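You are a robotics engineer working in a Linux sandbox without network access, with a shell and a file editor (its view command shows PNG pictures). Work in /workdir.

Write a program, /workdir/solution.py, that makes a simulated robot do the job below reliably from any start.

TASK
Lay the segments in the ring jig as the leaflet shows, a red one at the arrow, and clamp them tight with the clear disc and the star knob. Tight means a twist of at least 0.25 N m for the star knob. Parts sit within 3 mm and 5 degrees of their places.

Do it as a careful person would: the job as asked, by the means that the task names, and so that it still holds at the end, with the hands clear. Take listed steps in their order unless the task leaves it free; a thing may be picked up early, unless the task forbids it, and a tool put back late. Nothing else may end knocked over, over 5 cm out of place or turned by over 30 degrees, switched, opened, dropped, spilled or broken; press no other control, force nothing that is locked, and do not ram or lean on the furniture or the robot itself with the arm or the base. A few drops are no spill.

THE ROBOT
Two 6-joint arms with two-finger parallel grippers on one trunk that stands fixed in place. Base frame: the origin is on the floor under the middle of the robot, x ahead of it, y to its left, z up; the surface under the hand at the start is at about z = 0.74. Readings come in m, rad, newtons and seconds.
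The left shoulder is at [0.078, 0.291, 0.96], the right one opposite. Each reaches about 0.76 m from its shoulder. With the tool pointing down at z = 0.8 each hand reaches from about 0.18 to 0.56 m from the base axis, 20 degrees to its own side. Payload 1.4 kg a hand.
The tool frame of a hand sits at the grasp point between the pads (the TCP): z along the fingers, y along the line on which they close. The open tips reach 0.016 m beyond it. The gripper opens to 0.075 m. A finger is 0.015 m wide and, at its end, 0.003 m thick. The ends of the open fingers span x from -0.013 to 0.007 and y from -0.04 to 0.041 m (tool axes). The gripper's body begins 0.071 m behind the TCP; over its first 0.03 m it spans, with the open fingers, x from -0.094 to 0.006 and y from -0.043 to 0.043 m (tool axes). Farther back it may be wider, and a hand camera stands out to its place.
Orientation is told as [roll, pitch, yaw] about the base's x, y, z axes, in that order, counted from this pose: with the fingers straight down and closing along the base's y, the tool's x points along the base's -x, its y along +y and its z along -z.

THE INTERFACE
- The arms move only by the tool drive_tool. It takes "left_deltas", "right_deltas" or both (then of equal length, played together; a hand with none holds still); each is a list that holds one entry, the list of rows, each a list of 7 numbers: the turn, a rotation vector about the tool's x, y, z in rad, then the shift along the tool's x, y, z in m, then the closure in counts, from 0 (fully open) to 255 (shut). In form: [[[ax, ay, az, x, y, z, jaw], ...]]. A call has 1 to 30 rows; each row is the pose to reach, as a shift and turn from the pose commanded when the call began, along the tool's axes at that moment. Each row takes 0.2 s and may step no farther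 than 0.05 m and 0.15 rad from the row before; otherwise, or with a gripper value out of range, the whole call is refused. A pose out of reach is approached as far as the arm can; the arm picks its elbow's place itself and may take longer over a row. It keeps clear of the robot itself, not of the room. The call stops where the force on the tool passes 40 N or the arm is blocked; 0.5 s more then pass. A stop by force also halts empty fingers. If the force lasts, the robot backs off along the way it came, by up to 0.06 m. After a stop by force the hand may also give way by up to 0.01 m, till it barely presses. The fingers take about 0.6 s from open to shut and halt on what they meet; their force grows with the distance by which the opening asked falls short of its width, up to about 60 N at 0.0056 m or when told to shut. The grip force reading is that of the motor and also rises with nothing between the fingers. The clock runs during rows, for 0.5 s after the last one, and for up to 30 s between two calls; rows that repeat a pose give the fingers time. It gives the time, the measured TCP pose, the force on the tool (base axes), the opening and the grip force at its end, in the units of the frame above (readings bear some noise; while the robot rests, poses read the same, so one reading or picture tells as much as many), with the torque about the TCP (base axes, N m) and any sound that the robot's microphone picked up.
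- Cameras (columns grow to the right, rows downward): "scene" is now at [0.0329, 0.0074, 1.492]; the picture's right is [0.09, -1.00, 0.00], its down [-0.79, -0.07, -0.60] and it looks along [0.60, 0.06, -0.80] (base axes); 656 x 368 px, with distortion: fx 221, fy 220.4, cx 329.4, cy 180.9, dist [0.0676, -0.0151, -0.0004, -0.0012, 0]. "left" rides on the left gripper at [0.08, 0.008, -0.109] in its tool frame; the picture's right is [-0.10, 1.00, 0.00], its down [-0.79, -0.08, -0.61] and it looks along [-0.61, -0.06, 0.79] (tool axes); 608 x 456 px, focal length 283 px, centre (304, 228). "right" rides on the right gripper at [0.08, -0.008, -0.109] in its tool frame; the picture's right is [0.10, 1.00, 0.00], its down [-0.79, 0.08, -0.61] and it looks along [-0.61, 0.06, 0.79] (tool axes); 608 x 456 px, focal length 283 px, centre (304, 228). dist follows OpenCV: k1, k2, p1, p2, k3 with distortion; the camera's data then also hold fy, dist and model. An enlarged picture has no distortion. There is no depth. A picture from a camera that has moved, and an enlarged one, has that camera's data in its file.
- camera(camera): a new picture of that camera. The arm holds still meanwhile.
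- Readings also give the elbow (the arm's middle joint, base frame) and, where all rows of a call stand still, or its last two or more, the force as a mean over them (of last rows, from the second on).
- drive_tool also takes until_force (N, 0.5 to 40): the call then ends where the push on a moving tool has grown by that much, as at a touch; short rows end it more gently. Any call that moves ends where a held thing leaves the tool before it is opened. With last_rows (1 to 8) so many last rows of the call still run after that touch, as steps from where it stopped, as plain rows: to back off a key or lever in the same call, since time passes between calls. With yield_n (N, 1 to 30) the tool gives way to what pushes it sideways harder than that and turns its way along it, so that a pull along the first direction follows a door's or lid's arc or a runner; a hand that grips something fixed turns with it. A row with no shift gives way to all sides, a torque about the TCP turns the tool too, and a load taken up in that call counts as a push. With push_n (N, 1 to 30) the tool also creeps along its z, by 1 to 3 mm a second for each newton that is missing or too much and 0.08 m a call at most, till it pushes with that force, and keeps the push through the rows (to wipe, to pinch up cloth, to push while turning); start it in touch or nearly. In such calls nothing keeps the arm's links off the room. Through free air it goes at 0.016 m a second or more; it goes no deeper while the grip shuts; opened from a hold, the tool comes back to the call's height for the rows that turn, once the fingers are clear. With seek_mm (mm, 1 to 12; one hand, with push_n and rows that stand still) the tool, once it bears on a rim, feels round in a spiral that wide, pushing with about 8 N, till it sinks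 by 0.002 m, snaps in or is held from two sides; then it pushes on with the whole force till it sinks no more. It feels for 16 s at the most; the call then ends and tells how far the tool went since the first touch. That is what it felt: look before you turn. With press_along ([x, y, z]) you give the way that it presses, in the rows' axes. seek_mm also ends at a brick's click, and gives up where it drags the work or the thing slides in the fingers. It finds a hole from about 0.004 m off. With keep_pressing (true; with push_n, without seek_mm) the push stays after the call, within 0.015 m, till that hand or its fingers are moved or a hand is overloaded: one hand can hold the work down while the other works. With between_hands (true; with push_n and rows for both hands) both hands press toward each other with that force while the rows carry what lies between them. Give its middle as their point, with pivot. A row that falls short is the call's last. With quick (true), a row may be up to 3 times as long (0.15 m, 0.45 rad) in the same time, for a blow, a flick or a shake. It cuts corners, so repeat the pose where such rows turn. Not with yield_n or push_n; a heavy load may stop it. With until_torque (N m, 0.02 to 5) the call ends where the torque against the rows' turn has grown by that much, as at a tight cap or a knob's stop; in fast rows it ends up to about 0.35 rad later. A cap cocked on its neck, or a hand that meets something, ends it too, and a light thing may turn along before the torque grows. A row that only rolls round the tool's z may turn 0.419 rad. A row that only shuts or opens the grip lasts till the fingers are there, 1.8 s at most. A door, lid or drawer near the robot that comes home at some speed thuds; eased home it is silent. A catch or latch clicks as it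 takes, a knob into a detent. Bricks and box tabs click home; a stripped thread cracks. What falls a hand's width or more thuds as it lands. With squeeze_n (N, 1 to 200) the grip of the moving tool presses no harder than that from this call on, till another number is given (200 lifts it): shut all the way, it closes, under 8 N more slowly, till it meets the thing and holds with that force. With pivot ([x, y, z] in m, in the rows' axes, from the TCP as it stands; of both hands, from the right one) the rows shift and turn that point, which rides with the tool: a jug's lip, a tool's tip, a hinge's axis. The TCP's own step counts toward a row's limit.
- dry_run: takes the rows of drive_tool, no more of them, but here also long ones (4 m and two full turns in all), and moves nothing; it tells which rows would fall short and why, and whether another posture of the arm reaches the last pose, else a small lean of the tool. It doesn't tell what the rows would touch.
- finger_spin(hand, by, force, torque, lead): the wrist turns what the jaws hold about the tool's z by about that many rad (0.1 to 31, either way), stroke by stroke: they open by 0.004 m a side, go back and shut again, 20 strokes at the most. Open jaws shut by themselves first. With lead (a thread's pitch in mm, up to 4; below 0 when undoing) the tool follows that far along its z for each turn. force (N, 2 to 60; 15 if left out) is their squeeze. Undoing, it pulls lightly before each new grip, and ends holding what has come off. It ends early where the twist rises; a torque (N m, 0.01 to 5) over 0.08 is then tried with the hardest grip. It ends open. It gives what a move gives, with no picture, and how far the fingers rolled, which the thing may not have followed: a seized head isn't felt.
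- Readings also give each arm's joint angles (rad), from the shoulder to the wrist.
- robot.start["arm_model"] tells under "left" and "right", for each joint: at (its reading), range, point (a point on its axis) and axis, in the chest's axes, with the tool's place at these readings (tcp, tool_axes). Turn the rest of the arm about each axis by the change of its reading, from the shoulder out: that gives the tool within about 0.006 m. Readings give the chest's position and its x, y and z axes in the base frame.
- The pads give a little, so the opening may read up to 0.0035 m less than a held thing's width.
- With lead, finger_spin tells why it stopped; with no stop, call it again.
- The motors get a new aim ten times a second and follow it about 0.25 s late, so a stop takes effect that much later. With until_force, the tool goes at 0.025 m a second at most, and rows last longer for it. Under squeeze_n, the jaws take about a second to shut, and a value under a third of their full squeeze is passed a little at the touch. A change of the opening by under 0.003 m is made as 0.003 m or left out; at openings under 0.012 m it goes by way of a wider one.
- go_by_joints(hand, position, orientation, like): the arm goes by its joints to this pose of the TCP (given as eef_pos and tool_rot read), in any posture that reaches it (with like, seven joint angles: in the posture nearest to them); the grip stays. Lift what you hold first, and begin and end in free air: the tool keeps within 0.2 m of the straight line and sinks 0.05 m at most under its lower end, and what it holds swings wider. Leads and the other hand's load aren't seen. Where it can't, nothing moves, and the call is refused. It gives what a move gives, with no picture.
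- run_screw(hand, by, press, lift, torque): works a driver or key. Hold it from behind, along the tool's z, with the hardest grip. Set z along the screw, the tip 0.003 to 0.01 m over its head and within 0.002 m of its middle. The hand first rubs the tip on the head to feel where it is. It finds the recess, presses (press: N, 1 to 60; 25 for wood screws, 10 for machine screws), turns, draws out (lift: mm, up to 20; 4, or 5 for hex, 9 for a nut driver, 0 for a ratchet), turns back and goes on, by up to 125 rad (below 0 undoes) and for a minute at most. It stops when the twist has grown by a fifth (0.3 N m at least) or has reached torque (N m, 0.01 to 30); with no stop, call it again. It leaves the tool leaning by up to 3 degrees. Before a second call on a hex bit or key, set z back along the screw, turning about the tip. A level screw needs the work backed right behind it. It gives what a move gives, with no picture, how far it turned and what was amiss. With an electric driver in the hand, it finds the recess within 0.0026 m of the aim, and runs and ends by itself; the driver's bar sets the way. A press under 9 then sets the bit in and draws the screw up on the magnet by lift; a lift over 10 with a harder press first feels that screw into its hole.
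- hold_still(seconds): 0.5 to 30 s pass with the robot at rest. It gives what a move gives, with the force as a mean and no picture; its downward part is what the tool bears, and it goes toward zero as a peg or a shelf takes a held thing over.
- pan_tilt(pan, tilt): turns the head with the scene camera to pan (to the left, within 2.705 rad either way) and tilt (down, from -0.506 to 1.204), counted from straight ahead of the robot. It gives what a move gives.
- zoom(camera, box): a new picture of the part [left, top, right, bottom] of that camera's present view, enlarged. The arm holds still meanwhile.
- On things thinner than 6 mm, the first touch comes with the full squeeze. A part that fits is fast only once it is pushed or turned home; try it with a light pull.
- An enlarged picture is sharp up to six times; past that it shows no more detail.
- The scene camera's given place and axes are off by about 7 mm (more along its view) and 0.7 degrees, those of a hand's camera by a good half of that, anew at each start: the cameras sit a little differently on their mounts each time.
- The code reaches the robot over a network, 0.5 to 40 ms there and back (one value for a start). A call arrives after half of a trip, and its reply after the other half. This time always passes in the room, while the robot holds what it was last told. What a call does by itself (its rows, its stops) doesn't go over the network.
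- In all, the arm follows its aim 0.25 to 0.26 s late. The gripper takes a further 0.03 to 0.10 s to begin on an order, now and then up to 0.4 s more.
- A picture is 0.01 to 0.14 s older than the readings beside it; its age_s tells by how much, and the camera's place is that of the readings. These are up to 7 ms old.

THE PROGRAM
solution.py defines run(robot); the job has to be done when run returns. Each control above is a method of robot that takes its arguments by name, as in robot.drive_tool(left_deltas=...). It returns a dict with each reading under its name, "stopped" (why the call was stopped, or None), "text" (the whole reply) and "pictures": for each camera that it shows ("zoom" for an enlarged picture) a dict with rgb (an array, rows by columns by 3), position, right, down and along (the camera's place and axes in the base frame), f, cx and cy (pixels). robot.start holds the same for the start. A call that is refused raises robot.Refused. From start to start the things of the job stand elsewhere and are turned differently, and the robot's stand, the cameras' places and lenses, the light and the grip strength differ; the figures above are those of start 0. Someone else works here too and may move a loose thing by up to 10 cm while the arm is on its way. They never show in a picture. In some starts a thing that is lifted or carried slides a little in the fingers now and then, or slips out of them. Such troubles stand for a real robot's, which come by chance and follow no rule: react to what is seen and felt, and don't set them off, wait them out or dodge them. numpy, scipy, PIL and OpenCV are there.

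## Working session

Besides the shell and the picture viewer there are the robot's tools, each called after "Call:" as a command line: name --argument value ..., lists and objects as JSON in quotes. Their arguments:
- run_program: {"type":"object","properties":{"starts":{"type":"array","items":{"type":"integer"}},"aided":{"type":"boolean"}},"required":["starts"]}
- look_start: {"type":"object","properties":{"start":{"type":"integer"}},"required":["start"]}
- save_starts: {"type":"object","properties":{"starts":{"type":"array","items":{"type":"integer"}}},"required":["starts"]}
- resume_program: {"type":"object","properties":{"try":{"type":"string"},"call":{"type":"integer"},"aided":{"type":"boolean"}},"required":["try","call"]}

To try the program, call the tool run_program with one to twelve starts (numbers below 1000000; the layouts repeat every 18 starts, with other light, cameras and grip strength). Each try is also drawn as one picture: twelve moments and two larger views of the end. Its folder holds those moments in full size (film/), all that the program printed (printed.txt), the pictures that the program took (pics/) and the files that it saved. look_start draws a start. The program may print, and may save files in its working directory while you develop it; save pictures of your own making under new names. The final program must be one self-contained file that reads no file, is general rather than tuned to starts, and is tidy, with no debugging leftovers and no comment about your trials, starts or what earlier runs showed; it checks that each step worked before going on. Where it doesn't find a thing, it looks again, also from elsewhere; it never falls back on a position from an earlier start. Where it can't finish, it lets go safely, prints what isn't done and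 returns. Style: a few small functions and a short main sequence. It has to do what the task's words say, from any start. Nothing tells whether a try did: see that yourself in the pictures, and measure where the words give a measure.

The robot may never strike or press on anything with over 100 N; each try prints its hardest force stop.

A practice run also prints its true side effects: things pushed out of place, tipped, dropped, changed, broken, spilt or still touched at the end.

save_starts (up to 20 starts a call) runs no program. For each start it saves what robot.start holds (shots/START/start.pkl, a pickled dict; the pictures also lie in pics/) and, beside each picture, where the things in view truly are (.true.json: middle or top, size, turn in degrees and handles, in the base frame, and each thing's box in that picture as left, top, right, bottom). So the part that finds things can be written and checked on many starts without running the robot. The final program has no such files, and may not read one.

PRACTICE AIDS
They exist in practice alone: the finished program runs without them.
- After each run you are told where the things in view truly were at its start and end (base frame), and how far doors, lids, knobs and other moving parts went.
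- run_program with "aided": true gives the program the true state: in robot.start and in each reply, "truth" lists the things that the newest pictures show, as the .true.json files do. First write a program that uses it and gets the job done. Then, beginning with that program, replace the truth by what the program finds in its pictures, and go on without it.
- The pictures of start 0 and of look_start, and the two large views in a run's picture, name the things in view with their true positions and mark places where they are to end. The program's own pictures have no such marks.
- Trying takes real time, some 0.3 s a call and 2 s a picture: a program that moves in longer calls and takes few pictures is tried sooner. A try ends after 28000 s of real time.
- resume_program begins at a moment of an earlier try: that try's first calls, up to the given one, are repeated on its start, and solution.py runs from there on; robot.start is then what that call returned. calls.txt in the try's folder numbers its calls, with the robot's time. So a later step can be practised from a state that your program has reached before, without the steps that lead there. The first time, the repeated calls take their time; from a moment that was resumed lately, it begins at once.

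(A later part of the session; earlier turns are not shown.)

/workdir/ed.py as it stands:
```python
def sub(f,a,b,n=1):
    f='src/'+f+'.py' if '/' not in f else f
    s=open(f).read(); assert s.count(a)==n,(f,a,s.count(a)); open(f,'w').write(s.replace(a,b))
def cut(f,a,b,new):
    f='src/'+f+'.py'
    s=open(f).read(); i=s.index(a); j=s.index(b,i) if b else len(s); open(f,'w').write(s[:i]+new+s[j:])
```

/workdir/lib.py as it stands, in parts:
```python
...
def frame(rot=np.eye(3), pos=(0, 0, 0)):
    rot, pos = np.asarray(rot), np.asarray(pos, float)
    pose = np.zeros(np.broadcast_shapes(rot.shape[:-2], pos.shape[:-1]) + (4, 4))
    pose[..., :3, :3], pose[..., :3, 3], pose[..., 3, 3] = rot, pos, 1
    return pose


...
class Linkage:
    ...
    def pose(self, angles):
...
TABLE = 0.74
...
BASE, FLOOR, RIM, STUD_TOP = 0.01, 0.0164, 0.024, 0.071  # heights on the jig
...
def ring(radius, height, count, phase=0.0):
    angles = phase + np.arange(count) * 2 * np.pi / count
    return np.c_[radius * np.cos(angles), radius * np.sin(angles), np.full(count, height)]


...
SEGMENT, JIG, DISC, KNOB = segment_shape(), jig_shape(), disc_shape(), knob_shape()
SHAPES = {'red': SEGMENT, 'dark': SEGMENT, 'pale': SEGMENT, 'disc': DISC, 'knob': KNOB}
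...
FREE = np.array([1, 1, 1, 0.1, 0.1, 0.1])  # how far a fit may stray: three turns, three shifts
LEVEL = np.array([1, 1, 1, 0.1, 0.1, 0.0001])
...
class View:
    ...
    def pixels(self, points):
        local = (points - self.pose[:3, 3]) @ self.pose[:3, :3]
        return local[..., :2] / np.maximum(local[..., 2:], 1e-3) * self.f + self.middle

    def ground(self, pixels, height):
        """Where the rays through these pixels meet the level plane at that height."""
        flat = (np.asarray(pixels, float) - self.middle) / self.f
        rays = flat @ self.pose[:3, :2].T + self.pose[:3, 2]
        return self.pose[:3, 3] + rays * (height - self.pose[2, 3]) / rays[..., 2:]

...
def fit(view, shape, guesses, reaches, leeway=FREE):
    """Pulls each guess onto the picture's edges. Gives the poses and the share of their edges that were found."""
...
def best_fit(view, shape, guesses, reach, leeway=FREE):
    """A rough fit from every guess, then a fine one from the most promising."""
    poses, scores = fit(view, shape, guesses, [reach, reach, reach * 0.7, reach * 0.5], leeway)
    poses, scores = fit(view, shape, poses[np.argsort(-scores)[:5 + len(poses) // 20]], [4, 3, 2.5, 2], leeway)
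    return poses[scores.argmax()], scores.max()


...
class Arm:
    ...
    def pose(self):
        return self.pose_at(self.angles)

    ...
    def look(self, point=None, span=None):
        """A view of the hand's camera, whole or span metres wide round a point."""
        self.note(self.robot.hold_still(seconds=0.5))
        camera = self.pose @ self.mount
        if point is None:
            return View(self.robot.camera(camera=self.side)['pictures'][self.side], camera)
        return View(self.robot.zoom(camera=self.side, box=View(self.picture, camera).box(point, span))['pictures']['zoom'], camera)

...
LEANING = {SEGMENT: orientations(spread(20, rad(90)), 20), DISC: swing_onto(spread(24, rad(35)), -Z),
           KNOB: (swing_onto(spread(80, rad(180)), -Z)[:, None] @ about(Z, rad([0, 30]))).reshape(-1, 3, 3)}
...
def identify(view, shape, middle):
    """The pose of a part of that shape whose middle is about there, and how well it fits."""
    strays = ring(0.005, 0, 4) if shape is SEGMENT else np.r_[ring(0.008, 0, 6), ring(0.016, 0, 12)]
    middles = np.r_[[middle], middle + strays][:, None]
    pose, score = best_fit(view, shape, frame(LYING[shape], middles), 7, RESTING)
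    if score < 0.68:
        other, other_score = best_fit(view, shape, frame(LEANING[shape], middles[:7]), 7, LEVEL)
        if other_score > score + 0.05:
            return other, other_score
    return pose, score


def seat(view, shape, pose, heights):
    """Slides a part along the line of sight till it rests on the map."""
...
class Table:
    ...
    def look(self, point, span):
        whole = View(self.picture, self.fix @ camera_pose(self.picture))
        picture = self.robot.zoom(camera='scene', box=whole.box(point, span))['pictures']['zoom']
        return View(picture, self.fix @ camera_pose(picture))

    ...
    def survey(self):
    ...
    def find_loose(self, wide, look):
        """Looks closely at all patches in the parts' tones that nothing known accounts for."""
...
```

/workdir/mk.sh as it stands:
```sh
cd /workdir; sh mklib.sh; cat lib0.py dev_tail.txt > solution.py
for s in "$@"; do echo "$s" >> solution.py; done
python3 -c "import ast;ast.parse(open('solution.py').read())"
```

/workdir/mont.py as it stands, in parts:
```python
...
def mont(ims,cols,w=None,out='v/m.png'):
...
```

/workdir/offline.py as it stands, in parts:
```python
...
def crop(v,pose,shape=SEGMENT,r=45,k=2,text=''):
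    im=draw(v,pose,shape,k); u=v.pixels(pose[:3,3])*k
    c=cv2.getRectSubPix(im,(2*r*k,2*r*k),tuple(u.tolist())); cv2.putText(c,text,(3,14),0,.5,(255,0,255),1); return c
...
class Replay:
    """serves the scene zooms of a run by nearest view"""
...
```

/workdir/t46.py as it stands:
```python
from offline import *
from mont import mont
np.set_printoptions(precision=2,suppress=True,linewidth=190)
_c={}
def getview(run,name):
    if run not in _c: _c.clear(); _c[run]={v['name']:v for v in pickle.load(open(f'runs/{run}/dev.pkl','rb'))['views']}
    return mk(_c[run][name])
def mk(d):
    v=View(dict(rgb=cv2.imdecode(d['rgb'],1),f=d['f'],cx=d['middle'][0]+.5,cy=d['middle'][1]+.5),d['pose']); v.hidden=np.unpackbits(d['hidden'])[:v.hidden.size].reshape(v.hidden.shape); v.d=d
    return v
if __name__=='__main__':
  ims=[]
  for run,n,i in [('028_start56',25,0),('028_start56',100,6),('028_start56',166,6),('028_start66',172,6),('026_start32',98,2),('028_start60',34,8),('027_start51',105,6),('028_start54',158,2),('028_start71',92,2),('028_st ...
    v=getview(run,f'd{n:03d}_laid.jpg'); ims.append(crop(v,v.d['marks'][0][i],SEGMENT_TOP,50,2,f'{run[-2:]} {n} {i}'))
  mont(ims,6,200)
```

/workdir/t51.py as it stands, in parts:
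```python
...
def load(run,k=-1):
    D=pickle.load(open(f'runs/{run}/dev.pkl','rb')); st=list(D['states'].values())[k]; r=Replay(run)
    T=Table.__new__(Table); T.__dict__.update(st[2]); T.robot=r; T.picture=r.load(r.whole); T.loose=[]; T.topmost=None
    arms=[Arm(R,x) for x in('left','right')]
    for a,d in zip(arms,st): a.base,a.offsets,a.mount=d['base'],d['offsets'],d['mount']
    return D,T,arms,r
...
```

View /workdir/v/m.png

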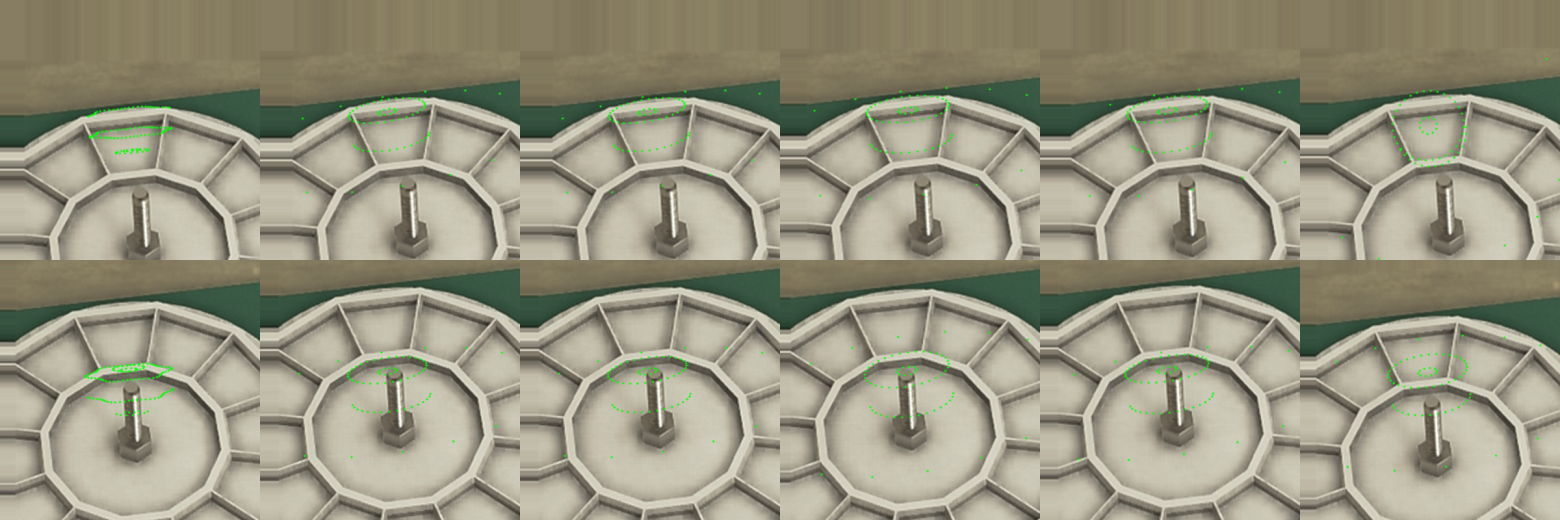

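```bash
cd /workdir && cat > t59.py <<'E'
from t51 import *
run='028_start65'; r=Replay(run); W=[p['n'] for p in r.all if p['kind']=='zoom' and p['f']<700]
D,T,arms,r=load(run,20); r.since=W[22]; T.dev=[]; T.survey()
v=T.look(T.jig[:3,3]+RIM*Z,.38); wide=T.look(np.array([0.46, T.jig[1, 3], TABLE]), 1.25); T.dev=[]; T.find_loose(wide,lambda *a:v)
print([(p.kind,p.pose[:3,3]*1e3,np.degrees(np.arccos(p.pose[2,2]))) for p in T.loose])
ims=[]
for k,sc,p,v in T.dev:
    print(k,sc); ims.append(crop(v,p,SHAPES[k],100,2))
    m=p[:3,3]; q,s=identify(v,DISC,m); print(m*1e3,s,np.degrees(np.arccos(q[2,2]))); ims.append(crop(v,q,DISC,100,2))
    for lee in (LEVEL,FREE):
      for z in (0,.05):
        mm=v.ground(v.pixels(m),m[2]+z)
        q,s=best_fit(v,DISC,frame(LEANING[DISC],np.r_[[mm],mm+ring(.008,0,6)][:,None]),7,lee); q2,s2=fit(v,DISC,seat(v,DISC,q,T.fixed),[4,3,2],LEVEL)
        print('  ',lee[5],z,round(s,2),q[:3,3]*1e3,np.degrees(np.arccos(q[2,2])).round(),s2,q2[0,:3,3]*1e3); ims.append(crop(v,q,DISC,100,2))
mont(ims,6,260)
E
python3 t59.py
```

```text
[('knob', array([ 438.205, -193.481,  769.498]), np.float64(0.00046956619145299694))]
knob 0.3903998393752674
[569.5   -36.993 760.   ] 0.2698845953417264 0.0007298601253785204
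   0.0001 0 0.31 [563.134 -43.338 759.998] 16.0 [0.281] [543.818 -42.144 787.497]
   0.0001 0.05 0.31 [527.855 -42.101 809.995] 19.0 [0.276] [523.913 -41.914 815.493]
   0.1 0 0.32 [568.211 -43.298 753.075] 15.0 [0.273] [544.431 -42.046 786.574]
   0.1 0.05 0.3 [540.331 -25.3   787.852] 31.0 [0.289] [527.561 -24.447 804.852]
disc 0.38628720941959027
[534.546 -55.732 759.999] 0.4143170026249896 28.52843851684838
   0.0001 0 0.41 [535.017 -55.029 759.997] 29.0 [0.633] [503.356 -53.711 810.004]
   0.0001 0.05 0.66 [503.253 -53.909 810.008] 24.0 [0.667] [502.208 -53.832 811.512]
   0.1 0 0.69 [499.557 -53.438 815.424] 25.0 [0.67] [500.925 -53.613 813.427]
   0.1 0.05 0.69 [499.679 -53.453 815.242] 25.0 [0.683] [501.05  -53.609 813.245]
```

```bash
cd /workdir && python3 - <<'E'
from ed import *
sub('f_table',"middles[:7]), 7, LEVEL)","middles[:7]), 7, FREE if shape is DISC else LEVEL)")
E
sh mk.sh "FORCE=(0.2,0.7,1)" "STEPS=70"; python3 t59.py | head -1; python3 t51.py 028_start71; rm -rf src_033; cp -r src src_033; df -h /workdir | tail -1
```

```text
[('knob', array([ 438.205, -193.481,  769.498]), np.float64(0.00046956619145299694)), ('disc', array([501.963, -53.735, 811.947]), np.float64(24.542310151907817))]
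028_start71 11 None 5s [('disc', [0.434, -0.246, 0.777], 16), ('knob', [0.468, -0.358, 0.769], 0)] [('disc', 0.76), ('knob', 0.77)]
    disc right 1.3 0.041 0.059 lean 16.0 rel 0.0
/dev/vda        252G  8.3G   73G  11% /
```

Call:
run_program --starts '[72,73,75,77,78,80,82,83,84,86,87,89]' --aided true

```text
start 72: the program ran to its end; ended at 1474 s after 1068 calls; force stops 0; side effects: none; picture: runs/033_start72/film.png
truly, at the start (base frame, m): ring jig middle [0.48, -0.14, 0.775], turned -90.0 degrees; red wood segment middle [0.494, 0.09, 0.768], turned -95.0 degrees; pale wood segment middle [0.426, 0.217, 0.768], turned -85.0 degrees; dark wood segment middle [0.554, 0.171, 0.768], turned -62.0 degrees; pale wood segment middle [0.333, -0.001, 0.75], turned -112.0 degrees; red wood segment middle [0.356, 0.158, 0.754], turned -115.0 degrees; pale wood segment middle [0.56, 0.091, 0.768], turned -95.0 degrees; dark wood segment middle [0.492, 0.218, 0.768], turned -85.0 degrees; pale wood segment middle [0.494, 0.026, 0.768], turned -89.0 degrees; red wood segment middle [0.567, -0.004, 0.768], turned -15.0 degrees; pale wood segment middle [0.493, 0.154, 0.768], turned -92.0 degrees; dark wood segment middle [0.428, 0.089, 0.768], turned -95.0 degrees; pale wood segment middle [0.545, 0.242, 0.768], turned 117.0 degrees; press disc middle [0.505, -0.493, 0.769], turned 1.0 degrees; star knob middle [0.471, -0.346, 0.769], turned -97.0 degrees; segment board middle [0.493, 0.122, 0.749], turned -89.0 degrees
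truly, at the end (base frame, m): ring jig middle [0.48, -0.14, 0.775], turned -90.0 degrees; red wood segment middle [0.512, -0.085, 0.766], turned -30.0 degrees; pale wood segment middle [0.425, -0.109, 0.766], turned 60.0 degrees; dark wood segment middle [0.543, -0.14, 0.766], turned -90.0 degrees; pale wood segment middle [0.426, -0.172, 0.766], turned 120.0 degrees; red wood segment middle [0.512, -0.195, 0.766], turned 30.0 degrees; pale wood segment middle [0.535, -0.108, 0.766], turned -60.0 degrees; dark wood segment middle [0.448, -0.085, 0.766], turned -150.0 degrees; pale wood segment middle [0.479, -0.077, 0.766], turned 0.0 degrees; red wood segment middle [0.417, -0.141, 0.766], turned 90.0 degrees; pale wood segment middle [0.48, -0.203, 0.766], turned -180.0 degrees; dark wood segment middle [0.449, -0.194, 0.766], turned 150.0 degrees; pale wood segment middle [0.534, -0.172, 0.766], turned -120.0 degrees; press disc middle [0.48, -0.14, 0.787], turned 85.0 degrees; star knob middle [0.48, -0.14, 0.809], turned 130.0 degrees; segment board middle [0.493, 0.122, 0.749], turned -89.0 degrees
Trying again: the right arm stopped: the part slipped out of its fingers
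Trying again: the right arm stopped: the part slipped out of its fingers
Trying again: the right arm stopped: the part slipped out of its fingers
Trying again: the left arm stopped: the part slipped out of its fingers
Trying again: the right arm stopped: the part slipped out of its fingers
Trying again: the right arm stopped: the part slipped out of its fingers
Done: the ring is laid and clamped.

start 73: the program ran to its end; ended at 1713 s after 1277 calls; force stops 0; side effects: none; picture: runs/033_start73/film.png
truly, at the start (base frame, m): ring jig middle [0.48, -0.24, 0.775], turned -90.0 degrees; red wood segment middle [0.49, -0.012, 0.768], turned -96.0 degrees; pale wood segment middle [0.363, 0.1, 0.755], turned 106.0 degrees; dark wood segment middle [0.617, 0.038, 0.754], turned 83.0 degrees; pale wood segment middle [0.366, -0.054, 0.75], turned -8.0 degrees; red wood segment middle [0.424, 0.052, 0.768], turned -93.0 degrees; pale wood segment middle [0.583, -0.019, 0.768], turned 18.0 degrees; dark wood segment middle [0.471, 0.173, 0.754], turned -158.0 degrees; pale wood segment middle [0.511, -0.074, 0.768], turned -1.0 degrees; red wood segment middle [0.582, -0.079, 0.768], turned -170.0 degrees; pale wood segment middle [0.49, 0.052, 0.768], turned -93.0 degrees; dark wood segment middle [0.424, -0.012, 0.768], turned -96.0 degrees; pale wood segment middle [0.576, 0.16, 0.763], turned 45.0 degrees; press disc middle [0.456, -0.584, 0.769], turned -132.0 degrees; star knob middle [0.487, -0.432, 0.769], turned -180.0 degrees; segment board middle [0.49, 0.02, 0.749], turned -90.0 degrees
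truly, at the end (base frame, m): ring jig middle [0.48, -0.24, 0.775], turned -90.0 degrees; red wood segment middle [0.417, -0.241, 0.766], turned 90.0 degrees; pale wood segment middle [0.425, -0.272, 0.766], turned 120.0 degrees; dark wood segment middle [0.448, -0.185, 0.766], turned -149.0 degrees; pale wood segment middle [0.48, -0.177, 0.766], turned 0.0 degrees; red wood segment middle [0.511, -0.295, 0.766], turned -150.0 degrees; pale wood segment middle [0.535, -0.208, 0.766], turned -60.0 degrees; dark wood segment middle [0.543, -0.241, 0.766], turned -90.0 degrees; pale wood segment middle [0.425, -0.209, 0.766], turned 61.0 degrees; red wood segment middle [0.511, -0.186, 0.766], turned -30.0 degrees; pale wood segment middle [0.535, -0.272, 0.766], turned -120.0 degrees; dark wood segment middle [0.449, -0.295, 0.766], turned 150.0 degrees; pale wood segment middle [0.48, -0.303, 0.766], turned -179.0 degrees; press disc middle [0.48, -0.239, 0.787], turned 89.0 degrees; star knob middle [0.48, -0.24, 0.809], turned 52.0 degrees
Trying again: the right arm stopped: the part slipped out of its fingers
Trying again: the right arm stopped: the held thing left the tool
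Trying again: the fingers did not close on the part
Trying again: the fingers did not close on the part
Trying again: the right arm stopped: the part slipped out of its fingers
Trying again: the right arm stopped: the part slipped out of its fingers
Trying again: the right arm stopped: the part slipped out of its fingers
Trying again: the part is not where it was
Trying again: the right arm stopped: the part slipped out of its fingers
Done: the ring is laid and clamped.

start 75: the program ran to its end; ended at 1679 s after 1188 calls; force stops 0; side effects: none; picture: runs/033_start75/film.png
truly, at the start (base frame, m): ring jig middle [0.48, -0.19, 0.775], turned -90.0 degrees; red wood segment middle [0.474, 0.027, 0.768], turned -9.0 degrees; pale wood segment middle [0.424, 0.235, 0.754], turned 164.0 degrees; dark wood segment middle [0.58, 0.144, 0.768], turned -161.0 degrees; pale wood segment middle [0.424, -0.026, 0.768], turned -83.0 degrees; red wood segment middle [0.424, 0.102, 0.768], turned -93.0 degrees; pale wood segment middle [0.543, 0.061, 0.768], turned 175.0 degrees; dark wood segment middle [0.479, 0.221, 0.754], turned -170.0 degrees; pale wood segment middle [0.49, -0.026, 0.768], turned -90.0 degrees; red wood segment middle [0.556, -0.026, 0.768], turned -83.0 degrees; pale wood segment middle [0.49, 0.102, 0.768], turned -93.0 degrees; dark wood segment middle [0.424, 0.038, 0.768], turned -96.0 degrees; pale wood segment middle [0.58, 0.238, 0.755], turned -16.0 degrees; press disc middle [0.477, -0.547, 0.769], turned -165.0 degrees; star knob middle [0.424, -0.393, 0.769], turned -56.0 degrees; segment board middle [0.49, 0.07, 0.749], turned -90.0 degrees
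truly, at the end (base frame, m): ring jig middle [0.48, -0.19, 0.775], turned -90.0 degrees; red wood segment middle [0.417, -0.19, 0.766], turned 90.0 degrees; pale wood segment middle [0.535, -0.222, 0.766], turned 60.0 degrees; dark wood segment middle [0.449, -0.245, 0.766], turned 150.0 degrees; pale wood segment middle [0.48, -0.127, 0.766], turned 180.0 degrees; red wood segment middle [0.512, -0.245, 0.766], turned -150.0 degrees; pale wood segment middle [0.425, -0.222, 0.766], turned 120.0 degrees; dark wood segment middle [0.449, -0.135, 0.766], turned 30.0 degrees; pale wood segment middle [0.48, -0.254, 0.766], turned -180.0 degrees; red wood segment middle [0.511, -0.135, 0.766], turned -30.0 degrees; pale wood segment middle [0.425, -0.158, 0.766], turned 60.0 degrees; dark wood segment middle [0.543, -0.19, 0.766], turned 90.0 degrees; pale wood segment middle [0.535, -0.159, 0.766], turned 120.0 degrees; press disc middle [0.48, -0.19, 0.787], turned -149.0 degrees; star knob middle [0.48, -0.19, 0.809], turned -159.0 degrees
Trying again: the right arm stopped: the part slipped out of its fingers
Trying again: the left arm stopped: the part slipped out of its fingers
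Trying again: the right arm stopped: the part slipped out of its fingers
Trying again: the right arm stopped: the part slipped out of its fingers
Trying again: the right arm stopped: the part slipped out of its fingers
Trying again: the right arm stopped: the part slipped out of its fingers
Trying again: the right arm stopped: the part slipped out of its fingers
Trying again: the right arm stopped: the part slipped out of its fingers
Trying again: the right arm stopped: the part slipped out of its fingers
Done: the ring is laid and clamped.

start 77: the program ran to its end; ended at 1437 s after 1013 calls; force stops 0; side effects: none; picture: runs/033_start77/film.png
truly, at the start (base frame, m): ring jig middle [0.48, -0.14, 0.775], turned -90.0 degrees; red wood segment middle [0.482, 0.105, 0.768], turned 111.0 degrees; pale wood segment middle [0.442, 0.238, 0.768], turned -92.0 degrees; dark wood segment middle [0.566, 0.16, 0.768], turned -96.0 degrees; pale wood segment middle [0.35, -0.021, 0.75], turned 96.0 degrees; red wood segment middle [0.434, 0.174, 0.768], turned -99.0 degrees; pale wood segment middle [0.551, 0.102, 0.768], turned -20.0 degrees; dark wood segment middle [0.507, 0.231, 0.768], turned -92.0 degrees; pale wood segment middle [0.505, 0.024, 0.768], turned 83.0 degrees; red wood segment middle [0.578, 0.022, 0.768], turned 102.0 degrees; pale wood segment middle [0.515, 0.168, 0.768], turned 17.0 degrees; dark wood segment middle [0.402, 0.123, 0.768], turned 146.0 degrees; pale wood segment middle [0.561, 0.312, 0.75], turned -89.0 degrees; press disc middle [0.484, -0.497, 0.769], turned -110.0 degrees; star knob middle [0.476, -0.337, 0.769], turned -92.0 degrees; segment board middle [0.496, 0.135, 0.749], turned -96.0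 degrees
truly, at the end (base frame, m): ring jig middle [0.48, -0.14, 0.775], turned -90.0 degrees; red wood segment middle [0.417, -0.14, 0.766], turned 90.0 degrees; pale wood segment middle [0.48, -0.203, 0.766], turned -180.0 degrees; dark wood segment middle [0.449, -0.085, 0.766], turned 30.0 degrees; pale wood segment middle [0.425, -0.108, 0.766], turned 60.0 degrees; red wood segment middle [0.511, -0.085, 0.766], turned -30.0 degrees; pale wood segment middle [0.48, -0.077, 0.766], turned 0.0 degrees; dark wood segment middle [0.449, -0.195, 0.766], turned 150.0 degrees; pale wood segment middle [0.426, -0.172, 0.766], turned 120.0 degrees; red wood segment middle [0.512, -0.195, 0.766], turned -150.0 degrees; pale wood segment middle [0.535, -0.109, 0.766], turned -60.0 degrees; dark wood segment middle [0.543, -0.14, 0.766], turned -90.0 degrees; pale wood segment middle [0.534, -0.171, 0.766], turned 60.0 degrees; press disc middle [0.48, -0.14, 0.787], turned 99.0 degrees; star knob middle [0.48, -0.14, 0.809], turned -162.0 degrees; segment board middle [0.496, 0.135, 0.749], turned -96.0 degrees
Trying again: the fingers did not close on the part
Trying again: the right arm stopped: the part slipped out of its fingers
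Trying again: the left arm stopped: the part slipped out of its fingers
Trying again: the right arm stopped: the part slipped out of its fingers
Done: the ring is laid and clamped.

start 78: the program ran to its end; ended at 1483 s after 1052 calls; force stops 0; side effects: none; picture: runs/033_start78/film.png
truly, at the start (base frame, m): ring jig middle [0.464, -0.203, 0.775], turned 88.0 degrees; red wood segment middle [0.497, 0.035, 0.768], turned -99.0 degrees; pale wood segment middle [0.414, 0.182, 0.768], turned 27.0 degrees; dark wood segment middle [0.629, 0.107, 0.754], turned 88.0 degrees; pale wood segment middle [0.348, -0.048, 0.75], turned -8.0 degrees; red wood segment middle [0.376, 0.148, 0.755], turned 63.0 degrees; pale wood segment middle [0.591, 0.03, 0.768], turned -173.0 degrees; dark wood segment middle [0.503, 0.163, 0.768], turned -89.0 degrees; pale wood segment middle [0.494, -0.029, 0.768], turned -93.0 degrees; red wood segment middle [0.56, -0.032, 0.768], turned -86.0 degrees; pale wood segment middle [0.5, 0.099, 0.768], turned -96.0 degrees; dark wood segment middle [0.418, 0.044, 0.768], turned -18.0 degrees; pale wood segment middle [0.563, 0.233, 0.754], turned 162.0 degrees; press disc middle [0.52, -0.504, 0.769], turned -166.0 degrees; star knob middle [0.408, -0.351, 0.769], turned -5.0 degrees; segment board middle [0.498, 0.067, 0.749], turned -93.0 degrees
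truly, at the end (base frame, m): ring jig middle [0.464, -0.203, 0.775], turned 88.0 degrees; red wood segment middle [0.527, -0.205, 0.766], turned -91.0 degrees; pale wood segment middle [0.411, -0.17, 0.766], turned 58.0 degrees; dark wood segment middle [0.494, -0.258, 0.766], turned 29.0 degrees; pale wood segment middle [0.519, -0.173, 0.766], turned -61.0 degrees; red wood segment middle [0.431, -0.257, 0.766], turned -32.0 degrees; pale wood segment middle [0.408, -0.234, 0.766], turned 118.0 degrees; dark wood segment middle [0.497, -0.149, 0.766], turned -32.0 degrees; pale wood segment middle [0.462, -0.266, 0.766], turned 179.0 degrees; red wood segment middle [0.434, -0.148, 0.766], turned 28.0 degrees; pale wood segment middle [0.465, -0.14, 0.766], turned -2.0 degrees; dark wood segment middle [0.401, -0.202, 0.766], turned 88.0 degrees; pale wood segment middle [0.518, -0.237, 0.766], turned 58.0 degrees; press disc middle [0.464, -0.203, 0.787], turned 142.0 degrees; star knob middle [0.464, -0.203, 0.809], turned 168.0 degrees
Trying again: the right arm stopped: the part slipped out of its fingers
Trying again: the right arm stopped: the part slipped out of its fingers
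Trying again: the right arm stopped: the part slipped out of its fingers
Trying again: the left arm stopped: the part slipped out of its fingers
Trying again: the right arm stopped: the part slipped out of its fingers
Trying again: the right arm stopped: the part slipped out of its fingers
Done: the ring is laid and clamped.

start 80: the program ran to its end; ended at 1713 s after 1238 calls; force stops 0; side effects: none; picture: runs/033_start80/film.png
truly, at the start (base frame, m): ring jig middle [0.48, -0.14, 0.775], turned -90.0 degrees; red wood segment middle [0.49, 0.088, 0.768], turned -96.0 degrees; pale wood segment middle [0.434, 0.303, 0.75], turned -4.0 degrees; dark wood segment middle [0.556, 0.152, 0.768], turned -90.0 degrees; pale wood segment middle [0.424, 0.024, 0.768], turned -83.0 degrees; red wood segment middle [0.401, 0.167, 0.768], turned -24.0 degrees; pale wood segment middle [0.587, 0.081, 0.768], turned 97.0 degrees; dark wood segment middle [0.49, 0.216, 0.768], turned -86.0 degrees; pale wood segment middle [0.49, 0.024, 0.768], turned -90.0 degrees; red wood segment middle [0.626, 0.025, 0.75], turned -98.0 degrees; pale wood segment middle [0.49, 0.152, 0.768], turned -93.0 degrees; dark wood segment middle [0.361, 0.085, 0.755], turned -99.0 degrees; pale wood segment middle [0.556, 0.216, 0.768], turned -86.0 degrees; press disc middle [0.486, -0.503, 0.769], turned -100.0 degrees; star knob middle [0.45, -0.332, 0.769], turned 66.0 degrees; segment board middle [0.49, 0.12, 0.749], turned -90.0 degrees
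truly, at the end (base frame, m): ring jig middle [0.48, -0.14, 0.775], turned -90.0 degrees; red wood segment middle [0.417, -0.139, 0.766], turned 90.0 degrees; pale wood segment middle [0.48, -0.203, 0.766], turned 0.0 degrees; dark wood segment middle [0.448, -0.085, 0.766], turned 30.0 degrees; pale wood segment middle [0.425, -0.171, 0.766], turned 120.0 degrees; red wood segment middle [0.512, -0.195, 0.766], turned -150.0 degrees; pale wood segment middle [0.535, -0.108, 0.766], turned -60.0 degrees; dark wood segment middle [0.448, -0.194, 0.766], turned 150.0 degrees; pale wood segment middle [0.535, -0.171, 0.766], turned -120.0 degrees; red wood segment middle [0.511, -0.085, 0.766], turned 150.0 degrees; pale wood segment middle [0.48, -0.077, 0.766], turned 0.0 degrees; dark wood segment middle [0.543, -0.14, 0.766], turned -90.0 degrees; pale wood segment middle [0.425, -0.108, 0.766], turned 60.0 degrees; press disc middle [0.48, -0.139, 0.787], turned 110.0 degrees; star knob middle [0.48, -0.14, 0.809], turned -140.0 degrees; segment board middle [0.49, 0.12, 0.749], turned -90.0 degrees
Trying again: the left arm stopped: the part slipped out of its fingers
Trying again: the fingers did not close on the part
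Trying again: the left arm stopped: the part slipped out of its fingers
Trying again: the right arm stopped: the part slipped out of its fingers
Trying again: the right arm stopped: the part slipped out of its fingers
Trying again: the right arm stopped: the part slipped out of its fingers
Trying again: the right arm stopped: the part slipped out of its fingers
Trying again: the left arm stopped: stopped in row 5 (left hand): the held thing left the tool; the commanded pose is now the measured one
Done: the ring is laid and clamped.

start 82: the program ran to its end; ended at 1614 s after 1201 calls; force stops 0; side effects: none; picture: runs/033_start82/film.png
truly, at the start (base frame, m): ring jig middle [0.48, -0.09, 0.775], turned -90.0 degrees; red wood segment middle [0.49, 0.138, 0.768], turned -96.0 degrees; pale wood segment middle [0.424, 0.266, 0.768], turned -86.0 degrees; dark wood segment middle [0.556, 0.202, 0.768], turned -90.0 degrees; pale wood segment middle [0.424, 0.074, 0.768], turned -83.0 degrees; red wood segment middle [0.424, 0.202, 0.768], turned -93.0 degrees; pale wood segment middle [0.556, 0.138, 0.768], turned -96.0 degrees; dark wood segment middle [0.489, 0.284, 0.768], turned 143.0 degrees; pale wood segment middle [0.5, 0.079, 0.768], turned 155.0 degrees; red wood segment middle [0.615, 0.037, 0.755], turned -124.0 degrees; pale wood segment middle [0.49, 0.202, 0.768], turned -93.0 degrees; dark wood segment middle [0.352, 0.147, 0.755], turned 56.0 degrees; pale wood segment middle [0.581, 0.293, 0.768], turned 28.0 degrees; press disc middle [0.447, -0.42, 0.769], turned -135.0 degrees; star knob middle [0.447, -0.263, 0.769], turned -90.0 degrees; segment board middle [0.49, 0.17, 0.749], turned -90.0 degrees
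truly, at the end (base frame, m): ring jig middle [0.48, -0.09, 0.775], turned -90.0 degrees; red wood segment middle [0.417, -0.091, 0.766], turned 90.0 degrees; pale wood segment middle [0.425, -0.059, 0.766], turned 60.0 degrees; dark wood segment middle [0.449, -0.146, 0.766], turned 150.0 degrees; pale wood segment middle [0.48, -0.154, 0.766], turned -180.0 degrees; red wood segment middle [0.512, -0.036, 0.766], turned -30.0 degrees; pale wood segment middle [0.535, -0.058, 0.766], turned -60.0 degrees; dark wood segment middle [0.448, -0.036, 0.766], turned 30.0 degrees; pale wood segment middle [0.425, -0.122, 0.766], turned 120.0 degrees; red wood segment middle [0.511, -0.145, 0.766], turned 30.0 degrees; pale wood segment middle [0.534, -0.122, 0.766], turned -120.0 degrees; dark wood segment middle [0.543, -0.091, 0.766], turned 90.0 degrees; pale wood segment middle [0.479, -0.027, 0.766], turned 0.0 degrees; press disc middle [0.48, -0.09, 0.787], turned 92.0 degrees; star knob middle [0.48, -0.09, 0.809], turned -93.0 degrees; segment board middle [0.49, 0.17, 0.749], turned -90.0 degrees
Trying again: the fingers did not close on the part
Trying again: the right arm stopped: the part slipped out of its fingers
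Trying again: the right arm stopped: right hand out of reach, approached as far as the arm can
Trying again: the right arm stopped: right hand out of reach, approached as far as the arm can
Trying again: the right arm stopped: right hand out of reach, approached as far as the arm can
Trying again: the right arm stopped: right hand out of reach, approached as far as the arm can
Trying again: the right arm stopped: right hand out of reach, approached as far as the arm can
Trying again: the right arm stopped: right hand out of reach, approached as far as the arm can
Trying again: the fingers did not close on the part
Trying again: the fingers did not close on the part
Trying again: the fingers did not close on the part
Trying again: the fingers did not close on the part
Trying again: the fingers did not close on the part
Trying again: the fingers did not close on the part
Trying again: the fingers did not close on the part
Trying again: the fingers did not close on the part
Trying again: the fingers did not close on the part
Trying again: the fingers did not close on the part
Trying again: the fingers did not close on the part
Trying again: the fingers did not close on the part
Trying again: the fingers did not close on the part
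Trying again: the right arm stopped: the part slipped out of its fingers
Done: the ring is laid and clamped.

start 83: the program ran to its end; ended at 1567 s after 1061 calls; force stops 0; side effects: none; picture: runs/033_start83/film.png
truly, at the start (base frame, m): ring jig middle [0.48, -0.04, 0.775], turned -90.0 degrees; red wood segment middle [0.498, 0.195, 0.768], turned -98.0 degrees; pale wood segment middle [0.423, 0.341, 0.768], turned -165.0 degrees; dark wood segment middle [0.566, 0.256, 0.768], turned -92.0 degrees; pale wood segment middle [0.363, 0.103, 0.75], turned 7.0 degrees; red wood segment middle [0.434, 0.262, 0.768], turned -95.0 degrees; pale wood segment middle [0.583, 0.196, 0.768], turned -86.0 degrees; dark wood segment middle [0.505, 0.386, 0.755], turned 5.0 degrees; pale wood segment middle [0.495, 0.131, 0.768], turned -92.0 degrees; red wood segment middle [0.547, 0.103, 0.768], turned -14.0 degrees; pale wood segment middle [0.514, 0.251, 0.768], turned 167.0 degrees; dark wood segment middle [0.432, 0.198, 0.768], turned -98.0 degrees; pale wood segment middle [0.569, 0.32, 0.768], turned -88.0 degrees; press disc middle [0.498, -0.336, 0.769], turned -85.0 degrees; star knob middle [0.421, -0.189, 0.769], turned -112.0 degrees; press board middle [0.494, -0.296, 0.753], turned -85.0 degrees
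truly, at the end (base frame, m): ring jig middle [0.48, -0.04, 0.775], turned -90.0 degrees; red wood segment middle [0.512, -0.094, 0.766], turned 30.0 degrees; pale wood segment middle [0.425, -0.009, 0.766], turned 60.0 degrees; dark wood segment middle [0.449, -0.095, 0.766], turned 150.0 degrees; pale wood segment middle [0.48, 0.023, 0.766], turned 0.0 degrees; red wood segment middle [0.417, -0.04, 0.766], turned 90.0 degrees; pale wood segment middle [0.535, -0.071, 0.766], turned -120.0 degrees; dark wood segment middle [0.543, -0.039, 0.766], turned 90.0 degrees; pale wood segment middle [0.535, -0.008, 0.766], turned -60.0 degrees; red wood segment middle [0.511, 0.015, 0.766], turned -30.0 degrees; pale wood segment middle [0.426, -0.072, 0.766], turned 121.0 degrees; dark wood segment middle [0.448, 0.015, 0.766], turned 30.0 degrees; pale wood segment middle [0.48, -0.103, 0.766], turned -180.0 degrees; press disc middle [0.48, -0.039, 0.787], turned 116.0 degrees; star knob middle [0.48, -0.04, 0.809], turned -153.0 degrees; segment board middle [0.499, 0.227, 0.749], turned -92.0 degrees
Trying again: the right arm stopped: the part slipped out of its fingers
Trying again: the right arm stopped: the part slipped out of its fingers
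Trying again: the right arm stopped: the part slipped out of its fingers
Trying again: the right arm stopped: the part slipped out of its fingers
Done: the ring is laid and clamped.

start 84: the program ran to its end; ended at 1542 s after 1069 calls; force stops 0; side effects: none; picture: runs/033_start84/film.png
truly, at the start (base frame, m): ring jig middle [0.512, -0.231, 0.775], turned 0.0 degrees; red wood segment middle [0.505, 0.025, 0.768], turned -100.0 degrees; pale wood segment middle [0.504, 0.215, 0.754], turned 137.0 degrees; dark wood segment middle [0.633, 0.056, 0.754], turned 66.0 degrees; pale wood segment middle [0.348, -0.056, 0.75], turned -141.0 degrees; red wood segment middle [0.361, 0.108, 0.75], turned -156.0 degrees; pale wood segment middle [0.6, 0.013, 0.768], turned -164.0 degrees; dark wood segment middle [0.54, 0.154, 0.768], turned -68.0 degrees; pale wood segment middle [0.49, -0.052, 0.768], turned -29.0 degrees; red wood segment middle [0.593, -0.063, 0.768], turned -53.0 degrees; pale wood segment middle [0.545, 0.091, 0.768], turned 161.0 degrees; dark wood segment middle [0.439, 0.03, 0.768], turned -100.0 degrees; pale wood segment middle [0.607, 0.15, 0.768], turned -33.0 degrees; press disc middle [0.48, -0.556, 0.769], turned -20.0 degrees; star knob middle [0.455, -0.42, 0.769], turned -89.0 degrees; segment board middle [0.508, 0.057, 0.749], turned -94.0 degrees
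truly, at the end (base frame, m): ring jig middle [0.512, -0.231, 0.775], turned 0.0 degrees; red wood segment middle [0.512, -0.294, 0.766], turned 180.0 degrees; pale wood segment middle [0.543, -0.176, 0.766], turned 150.0 degrees; dark wood segment middle [0.567, -0.263, 0.766], turned 60.0 degrees; pale wood segment middle [0.48, -0.285, 0.766], turned 150.0 degrees; red wood segment middle [0.457, -0.199, 0.766], turned -120.0 degrees; pale wood segment middle [0.575, -0.231, 0.766], turned -90.0 degrees; dark wood segment middle [0.512, -0.168, 0.766], turned 0.0 degrees; pale wood segment middle [0.48, -0.177, 0.766], turned 29.0 degrees; red wood segment middle [0.567, -0.2, 0.766], turned -60.0 degrees; pale wood segment middle [0.544, -0.286, 0.766], turned -150.0 degrees; dark wood segment middle [0.457, -0.262, 0.766], turned 120.0 degrees; pale wood segment middle [0.449, -0.231, 0.766], turned 90.0 degrees; press disc middle [0.512, -0.231, 0.787], turned 158.0 degrees; star knob middle [0.512, -0.231, 0.809], turned -86.0 degrees
Trying again: the right arm stopped: the part slipped out of its fingers
Trying again: the right arm stopped: the part slipped out of its fingers
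Trying again: the right arm stopped: the part slipped out of its fingers
Trying again: the right arm stopped: the part slipped out of its fingers
Trying again: the right arm stopped: the part slipped out of its fingers
Trying again: the right arm stopped: the part slipped out of its fingers
Trying again: the part is not where it was
Done: the ring is laid and clamped.

start 86: the program ran to its end; ended at 1463 s after 1019 calls; force stops 0; side effects: none; picture: runs/033_start86/film.png
truly, at the start (base frame, m): ring jig middle [0.48, -0.24, 0.775], turned -90.0 degrees; red wood segment middle [0.483, -0.014, 0.768], turned -98.0 degrees; pale wood segment middle [0.422, 0.116, 0.768], turned -88.0 degrees; dark wood segment middle [0.551, 0.047, 0.768], turned -92.0 degrees; pale wood segment middle [0.359, -0.105, 0.754], turned -80.0 degrees; red wood segment middle [0.365, 0.081, 0.754], turned -104.0 degrees; pale wood segment middle [0.624, -0.038, 0.758], turned -107.0 degrees; dark wood segment middle [0.512, 0.122, 0.768], turned 72.0 degrees; pale wood segment middle [0.463, -0.079, 0.768], turned 76.0 degrees; red wood segment middle [0.546, -0.081, 0.768], turned -85.0 degrees; pale wood segment middle [0.486, 0.05, 0.768], turned -95.0 degrees; dark wood segment middle [0.437, 0.003, 0.768], turned 96.0 degrees; pale wood segment middle [0.578, 0.163, 0.755], turned -107.0 degrees; press disc middle [0.495, -0.544, 0.769], turned -89.0 degrees; star knob middle [0.415, -0.387, 0.769], turned 61.0 degrees; segment board middle [0.484, 0.018, 0.749], turned -92.0 degrees
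truly, at the end (base frame, m): ring jig middle [0.48, -0.24, 0.775], turned -90.0 degrees; red wood segment middle [0.512, -0.295, 0.766], turned -150.0 degrees; pale wood segment middle [0.48, -0.304, 0.766], turned -180.0 degrees; dark wood segment middle [0.449, -0.295, 0.766], turned 150.0 degrees; pale wood segment middle [0.425, -0.209, 0.766], turned -120.0 degrees; red wood segment middle [0.512, -0.186, 0.766], turned -30.0 degrees; pale wood segment middle [0.425, -0.272, 0.766], turned -60.0 degrees; dark wood segment middle [0.543, -0.24, 0.766], turned -90.0 degrees; pale wood segment middle [0.48, -0.177, 0.766], turned 0.0 degrees; red wood segment middle [0.416, -0.241, 0.766], turned 90.0 degrees; pale wood segment middle [0.535, -0.272, 0.766], turned -120.0 degrees; dark wood segment middle [0.448, -0.186, 0.766], turned 30.0 degrees; pale wood segment middle [0.534, -0.208, 0.766], turned -60.0 degrees; press disc middle [0.48, -0.241, 0.787], turned -93.0 degrees; star knob middle [0.48, -0.24, 0.809], turned 122.0 degrees
Trying again: the left arm stopped: the part slipped out of its fingers
Trying again: the fingers did not close on the part
Trying again: the right arm stopped: the part slipped out of its fingers
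Trying again: the right arm stopped: the part slipped out of its fingers
Done: the ring is laid and clamped.

start 87: the program ran to its end; ended at 1378 s after 1010 calls; force stops 0; side effects: none; picture: runs/033_start87/film.png
truly, at the start (base frame, m): ring jig middle [0.48, -0.14, 0.775], turned -90.0 degrees; red wood segment middle [0.488, 0.082, 0.768], turned -99.0 degrees; pale wood segment middle [0.361, 0.233, 0.755], turned -78.0 degrees; dark wood segment middle [0.582, 0.129, 0.768], turned -67.0 degrees; pale wood segment middle [0.326, 0.014, 0.75], turned -105.0 degrees; red wood segment middle [0.358, 0.126, 0.755], turned 90.0 degrees; pale wood segment middle [0.563, 0.072, 0.768], turned -26.0 degrees; dark wood segment middle [0.493, 0.21, 0.768], turned -89.0 degrees; pale wood segment middle [0.485, 0.018, 0.768], turned -93.0 degrees; red wood segment middle [0.551, 0.015, 0.768], turned -86.0 degrees; pale wood segment middle [0.491, 0.146, 0.768], turned -96.0 degrees; dark wood segment middle [0.422, 0.085, 0.768], turned -99.0 degrees; pale wood segment middle [0.584, 0.221, 0.768], turned -31.0 degrees; press disc middle [0.436, -0.472, 0.769], turned -96.0 degrees; star knob middle [0.487, -0.3, 0.769], turned 109.0 degrees; segment board middle [0.489, 0.114, 0.749], turned -93.0 degrees
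truly, at the end (base frame, m): ring jig middle [0.48, -0.14, 0.775], turned -90.0 degrees; red wood segment middle [0.511, -0.086, 0.766], turned -30.0 degrees; pale wood segment middle [0.534, -0.109, 0.766], turned -59.0 degrees; dark wood segment middle [0.543, -0.14, 0.766], turned 90.0 degrees; pale wood segment middle [0.425, -0.172, 0.766], turned 120.0 degrees; red wood segment middle [0.417, -0.14, 0.766], turned 90.0 degrees; pale wood segment middle [0.425, -0.109, 0.766], turned 60.0 degrees; dark wood segment middle [0.449, -0.085, 0.766], turned 30.0 degrees; pale wood segment middle [0.535, -0.172, 0.766], turned -120.0 degrees; red wood segment middle [0.512, -0.195, 0.766], turned -150.0 degrees; pale wood segment middle [0.48, -0.204, 0.766], turned -180.0 degrees; dark wood segment middle [0.448, -0.194, 0.766], turned 150.0 degrees; pale wood segment middle [0.48, -0.077, 0.766], turned 1.0 degrees; press disc middle [0.48, -0.14, 0.787], turned 131.0 degrees; star knob middle [0.48, -0.14, 0.809], turned 142.0 degrees; segment board middle [0.489, 0.114, 0.749], turned -93.0 degrees
Trying again: the left arm stopped: the part slipped out of its fingers
Trying again: the part is not where it was
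Trying again: the right arm stopped: the part slipped out of its fingers
Trying again: the right arm stopped: the part slipped out of its fingers
Done: the ring is laid and clamped.

start 89: the program ran to its end; ended at 826 s after 543 calls; force stops 0; side effects: none; picture: runs/033_start89/film.png
truly, at the start (base frame, m): ring jig middle [0.48, -0.14, 0.775], turned -90.0 degrees; red wood segment middle [0.496, 0.107, 0.768], turned -91.0 degrees; pale wood segment middle [0.429, 0.263, 0.768], turned -130.0 degrees; dark wood segment middle [0.612, 0.196, 0.754], turned 77.0 degrees; pale wood segment middle [0.424, 0.006, 0.768], turned -158.0 degrees; red wood segment middle [0.425, 0.165, 0.768], turned -88.0 degrees; pale wood segment middle [0.587, 0.121, 0.768], turned 39.0 degrees; dark wood segment middle [0.485, 0.234, 0.768], turned -81.0 degrees; pale wood segment middle [0.535, 0.019, 0.768], turned 147.0 degrees; red wood segment middle [0.593, 0.05, 0.768], turned -73.0 degrees; pale wood segment middle [0.49, 0.17, 0.768], turned -88.0 degrees; dark wood segment middle [0.376, 0.086, 0.755], turned -84.0 degrees; pale wood segment middle [0.559, 0.27, 0.768], turned -37.0 degrees; press disc middle [0.455, -0.5, 0.769], turned -27.0 degrees; star knob middle [0.474, -0.342, 0.769], turned -95.0 degrees; segment board middle [0.493, 0.139, 0.749], turned -85.0 degrees
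truly, at the end (base frame, m): ring jig middle [0.48, -0.14, 0.775], turned -90.0 degrees; red wood segment middle [0.512, -0.086, 0.766], turned -29.0 degrees; pale wood segment middle [0.429, 0.263, 0.768], turned -130.0 degrees; dark wood segment middle [0.449, -0.195, 0.766], turned 150.0 degrees; pale wood segment middle [0.424, 0.006, 0.768], turned -158.0 degrees; red wood segment middle [0.417, -0.14, 0.766], turned 90.0 degrees; pale wood segment middle [0.587, 0.121, 0.768], turned 39.0 degrees; dark wood segment middle [0.449, -0.085, 0.766], turned 30.0 degrees; pale wood segment middle [0.544, 0.023, 0.768], turned 161.0 degrees; red wood segment middle [0.511, -0.195, 0.766], turned -150.0 degrees; pale wood segment middle [0.49, 0.17, 0.768], turned -88.0 degrees; dark wood segment middle [0.54, -0.028, 0.756], turned 88.0 degrees; pale wood segment middle [0.559, 0.27, 0.768], turned -37.0 degrees; press disc middle [0.455, -0.5, 0.769], turned -27.0 degrees; star knob middle [0.474, -0.342, 0.769], turned -95.0 degrees; segment board middle [0.493, 0.139, 0.749], turned -85.0 degrees
Trying again: the left arm stopped: the part slipped out of its fingers
Trying again: the right arm stopped: the part slipped out of its fingers
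Trying again: the part is not where it was
Trying again: the left arm stopped: the part slipped out of its fingers
Trying again: the right arm stopped: the part slipped out of its fingers
Trying again: the fingers did not close on the part
Trying again: the fingers did not close on the part
Trying again: the fingers did not close on the part
Trying again: the fingers did not close on the part
Trying again: the fingers did not close on the part
Trying again: the fingers did not close on the part
Trying again: the fingers did not close on the part
Trying again: the fingers did not close on the part
Trying again: the fingers did not close on the part
Trying again: the fingers did not close on the part
Not done: 7 segments, the disc and the knob are not in place.
```

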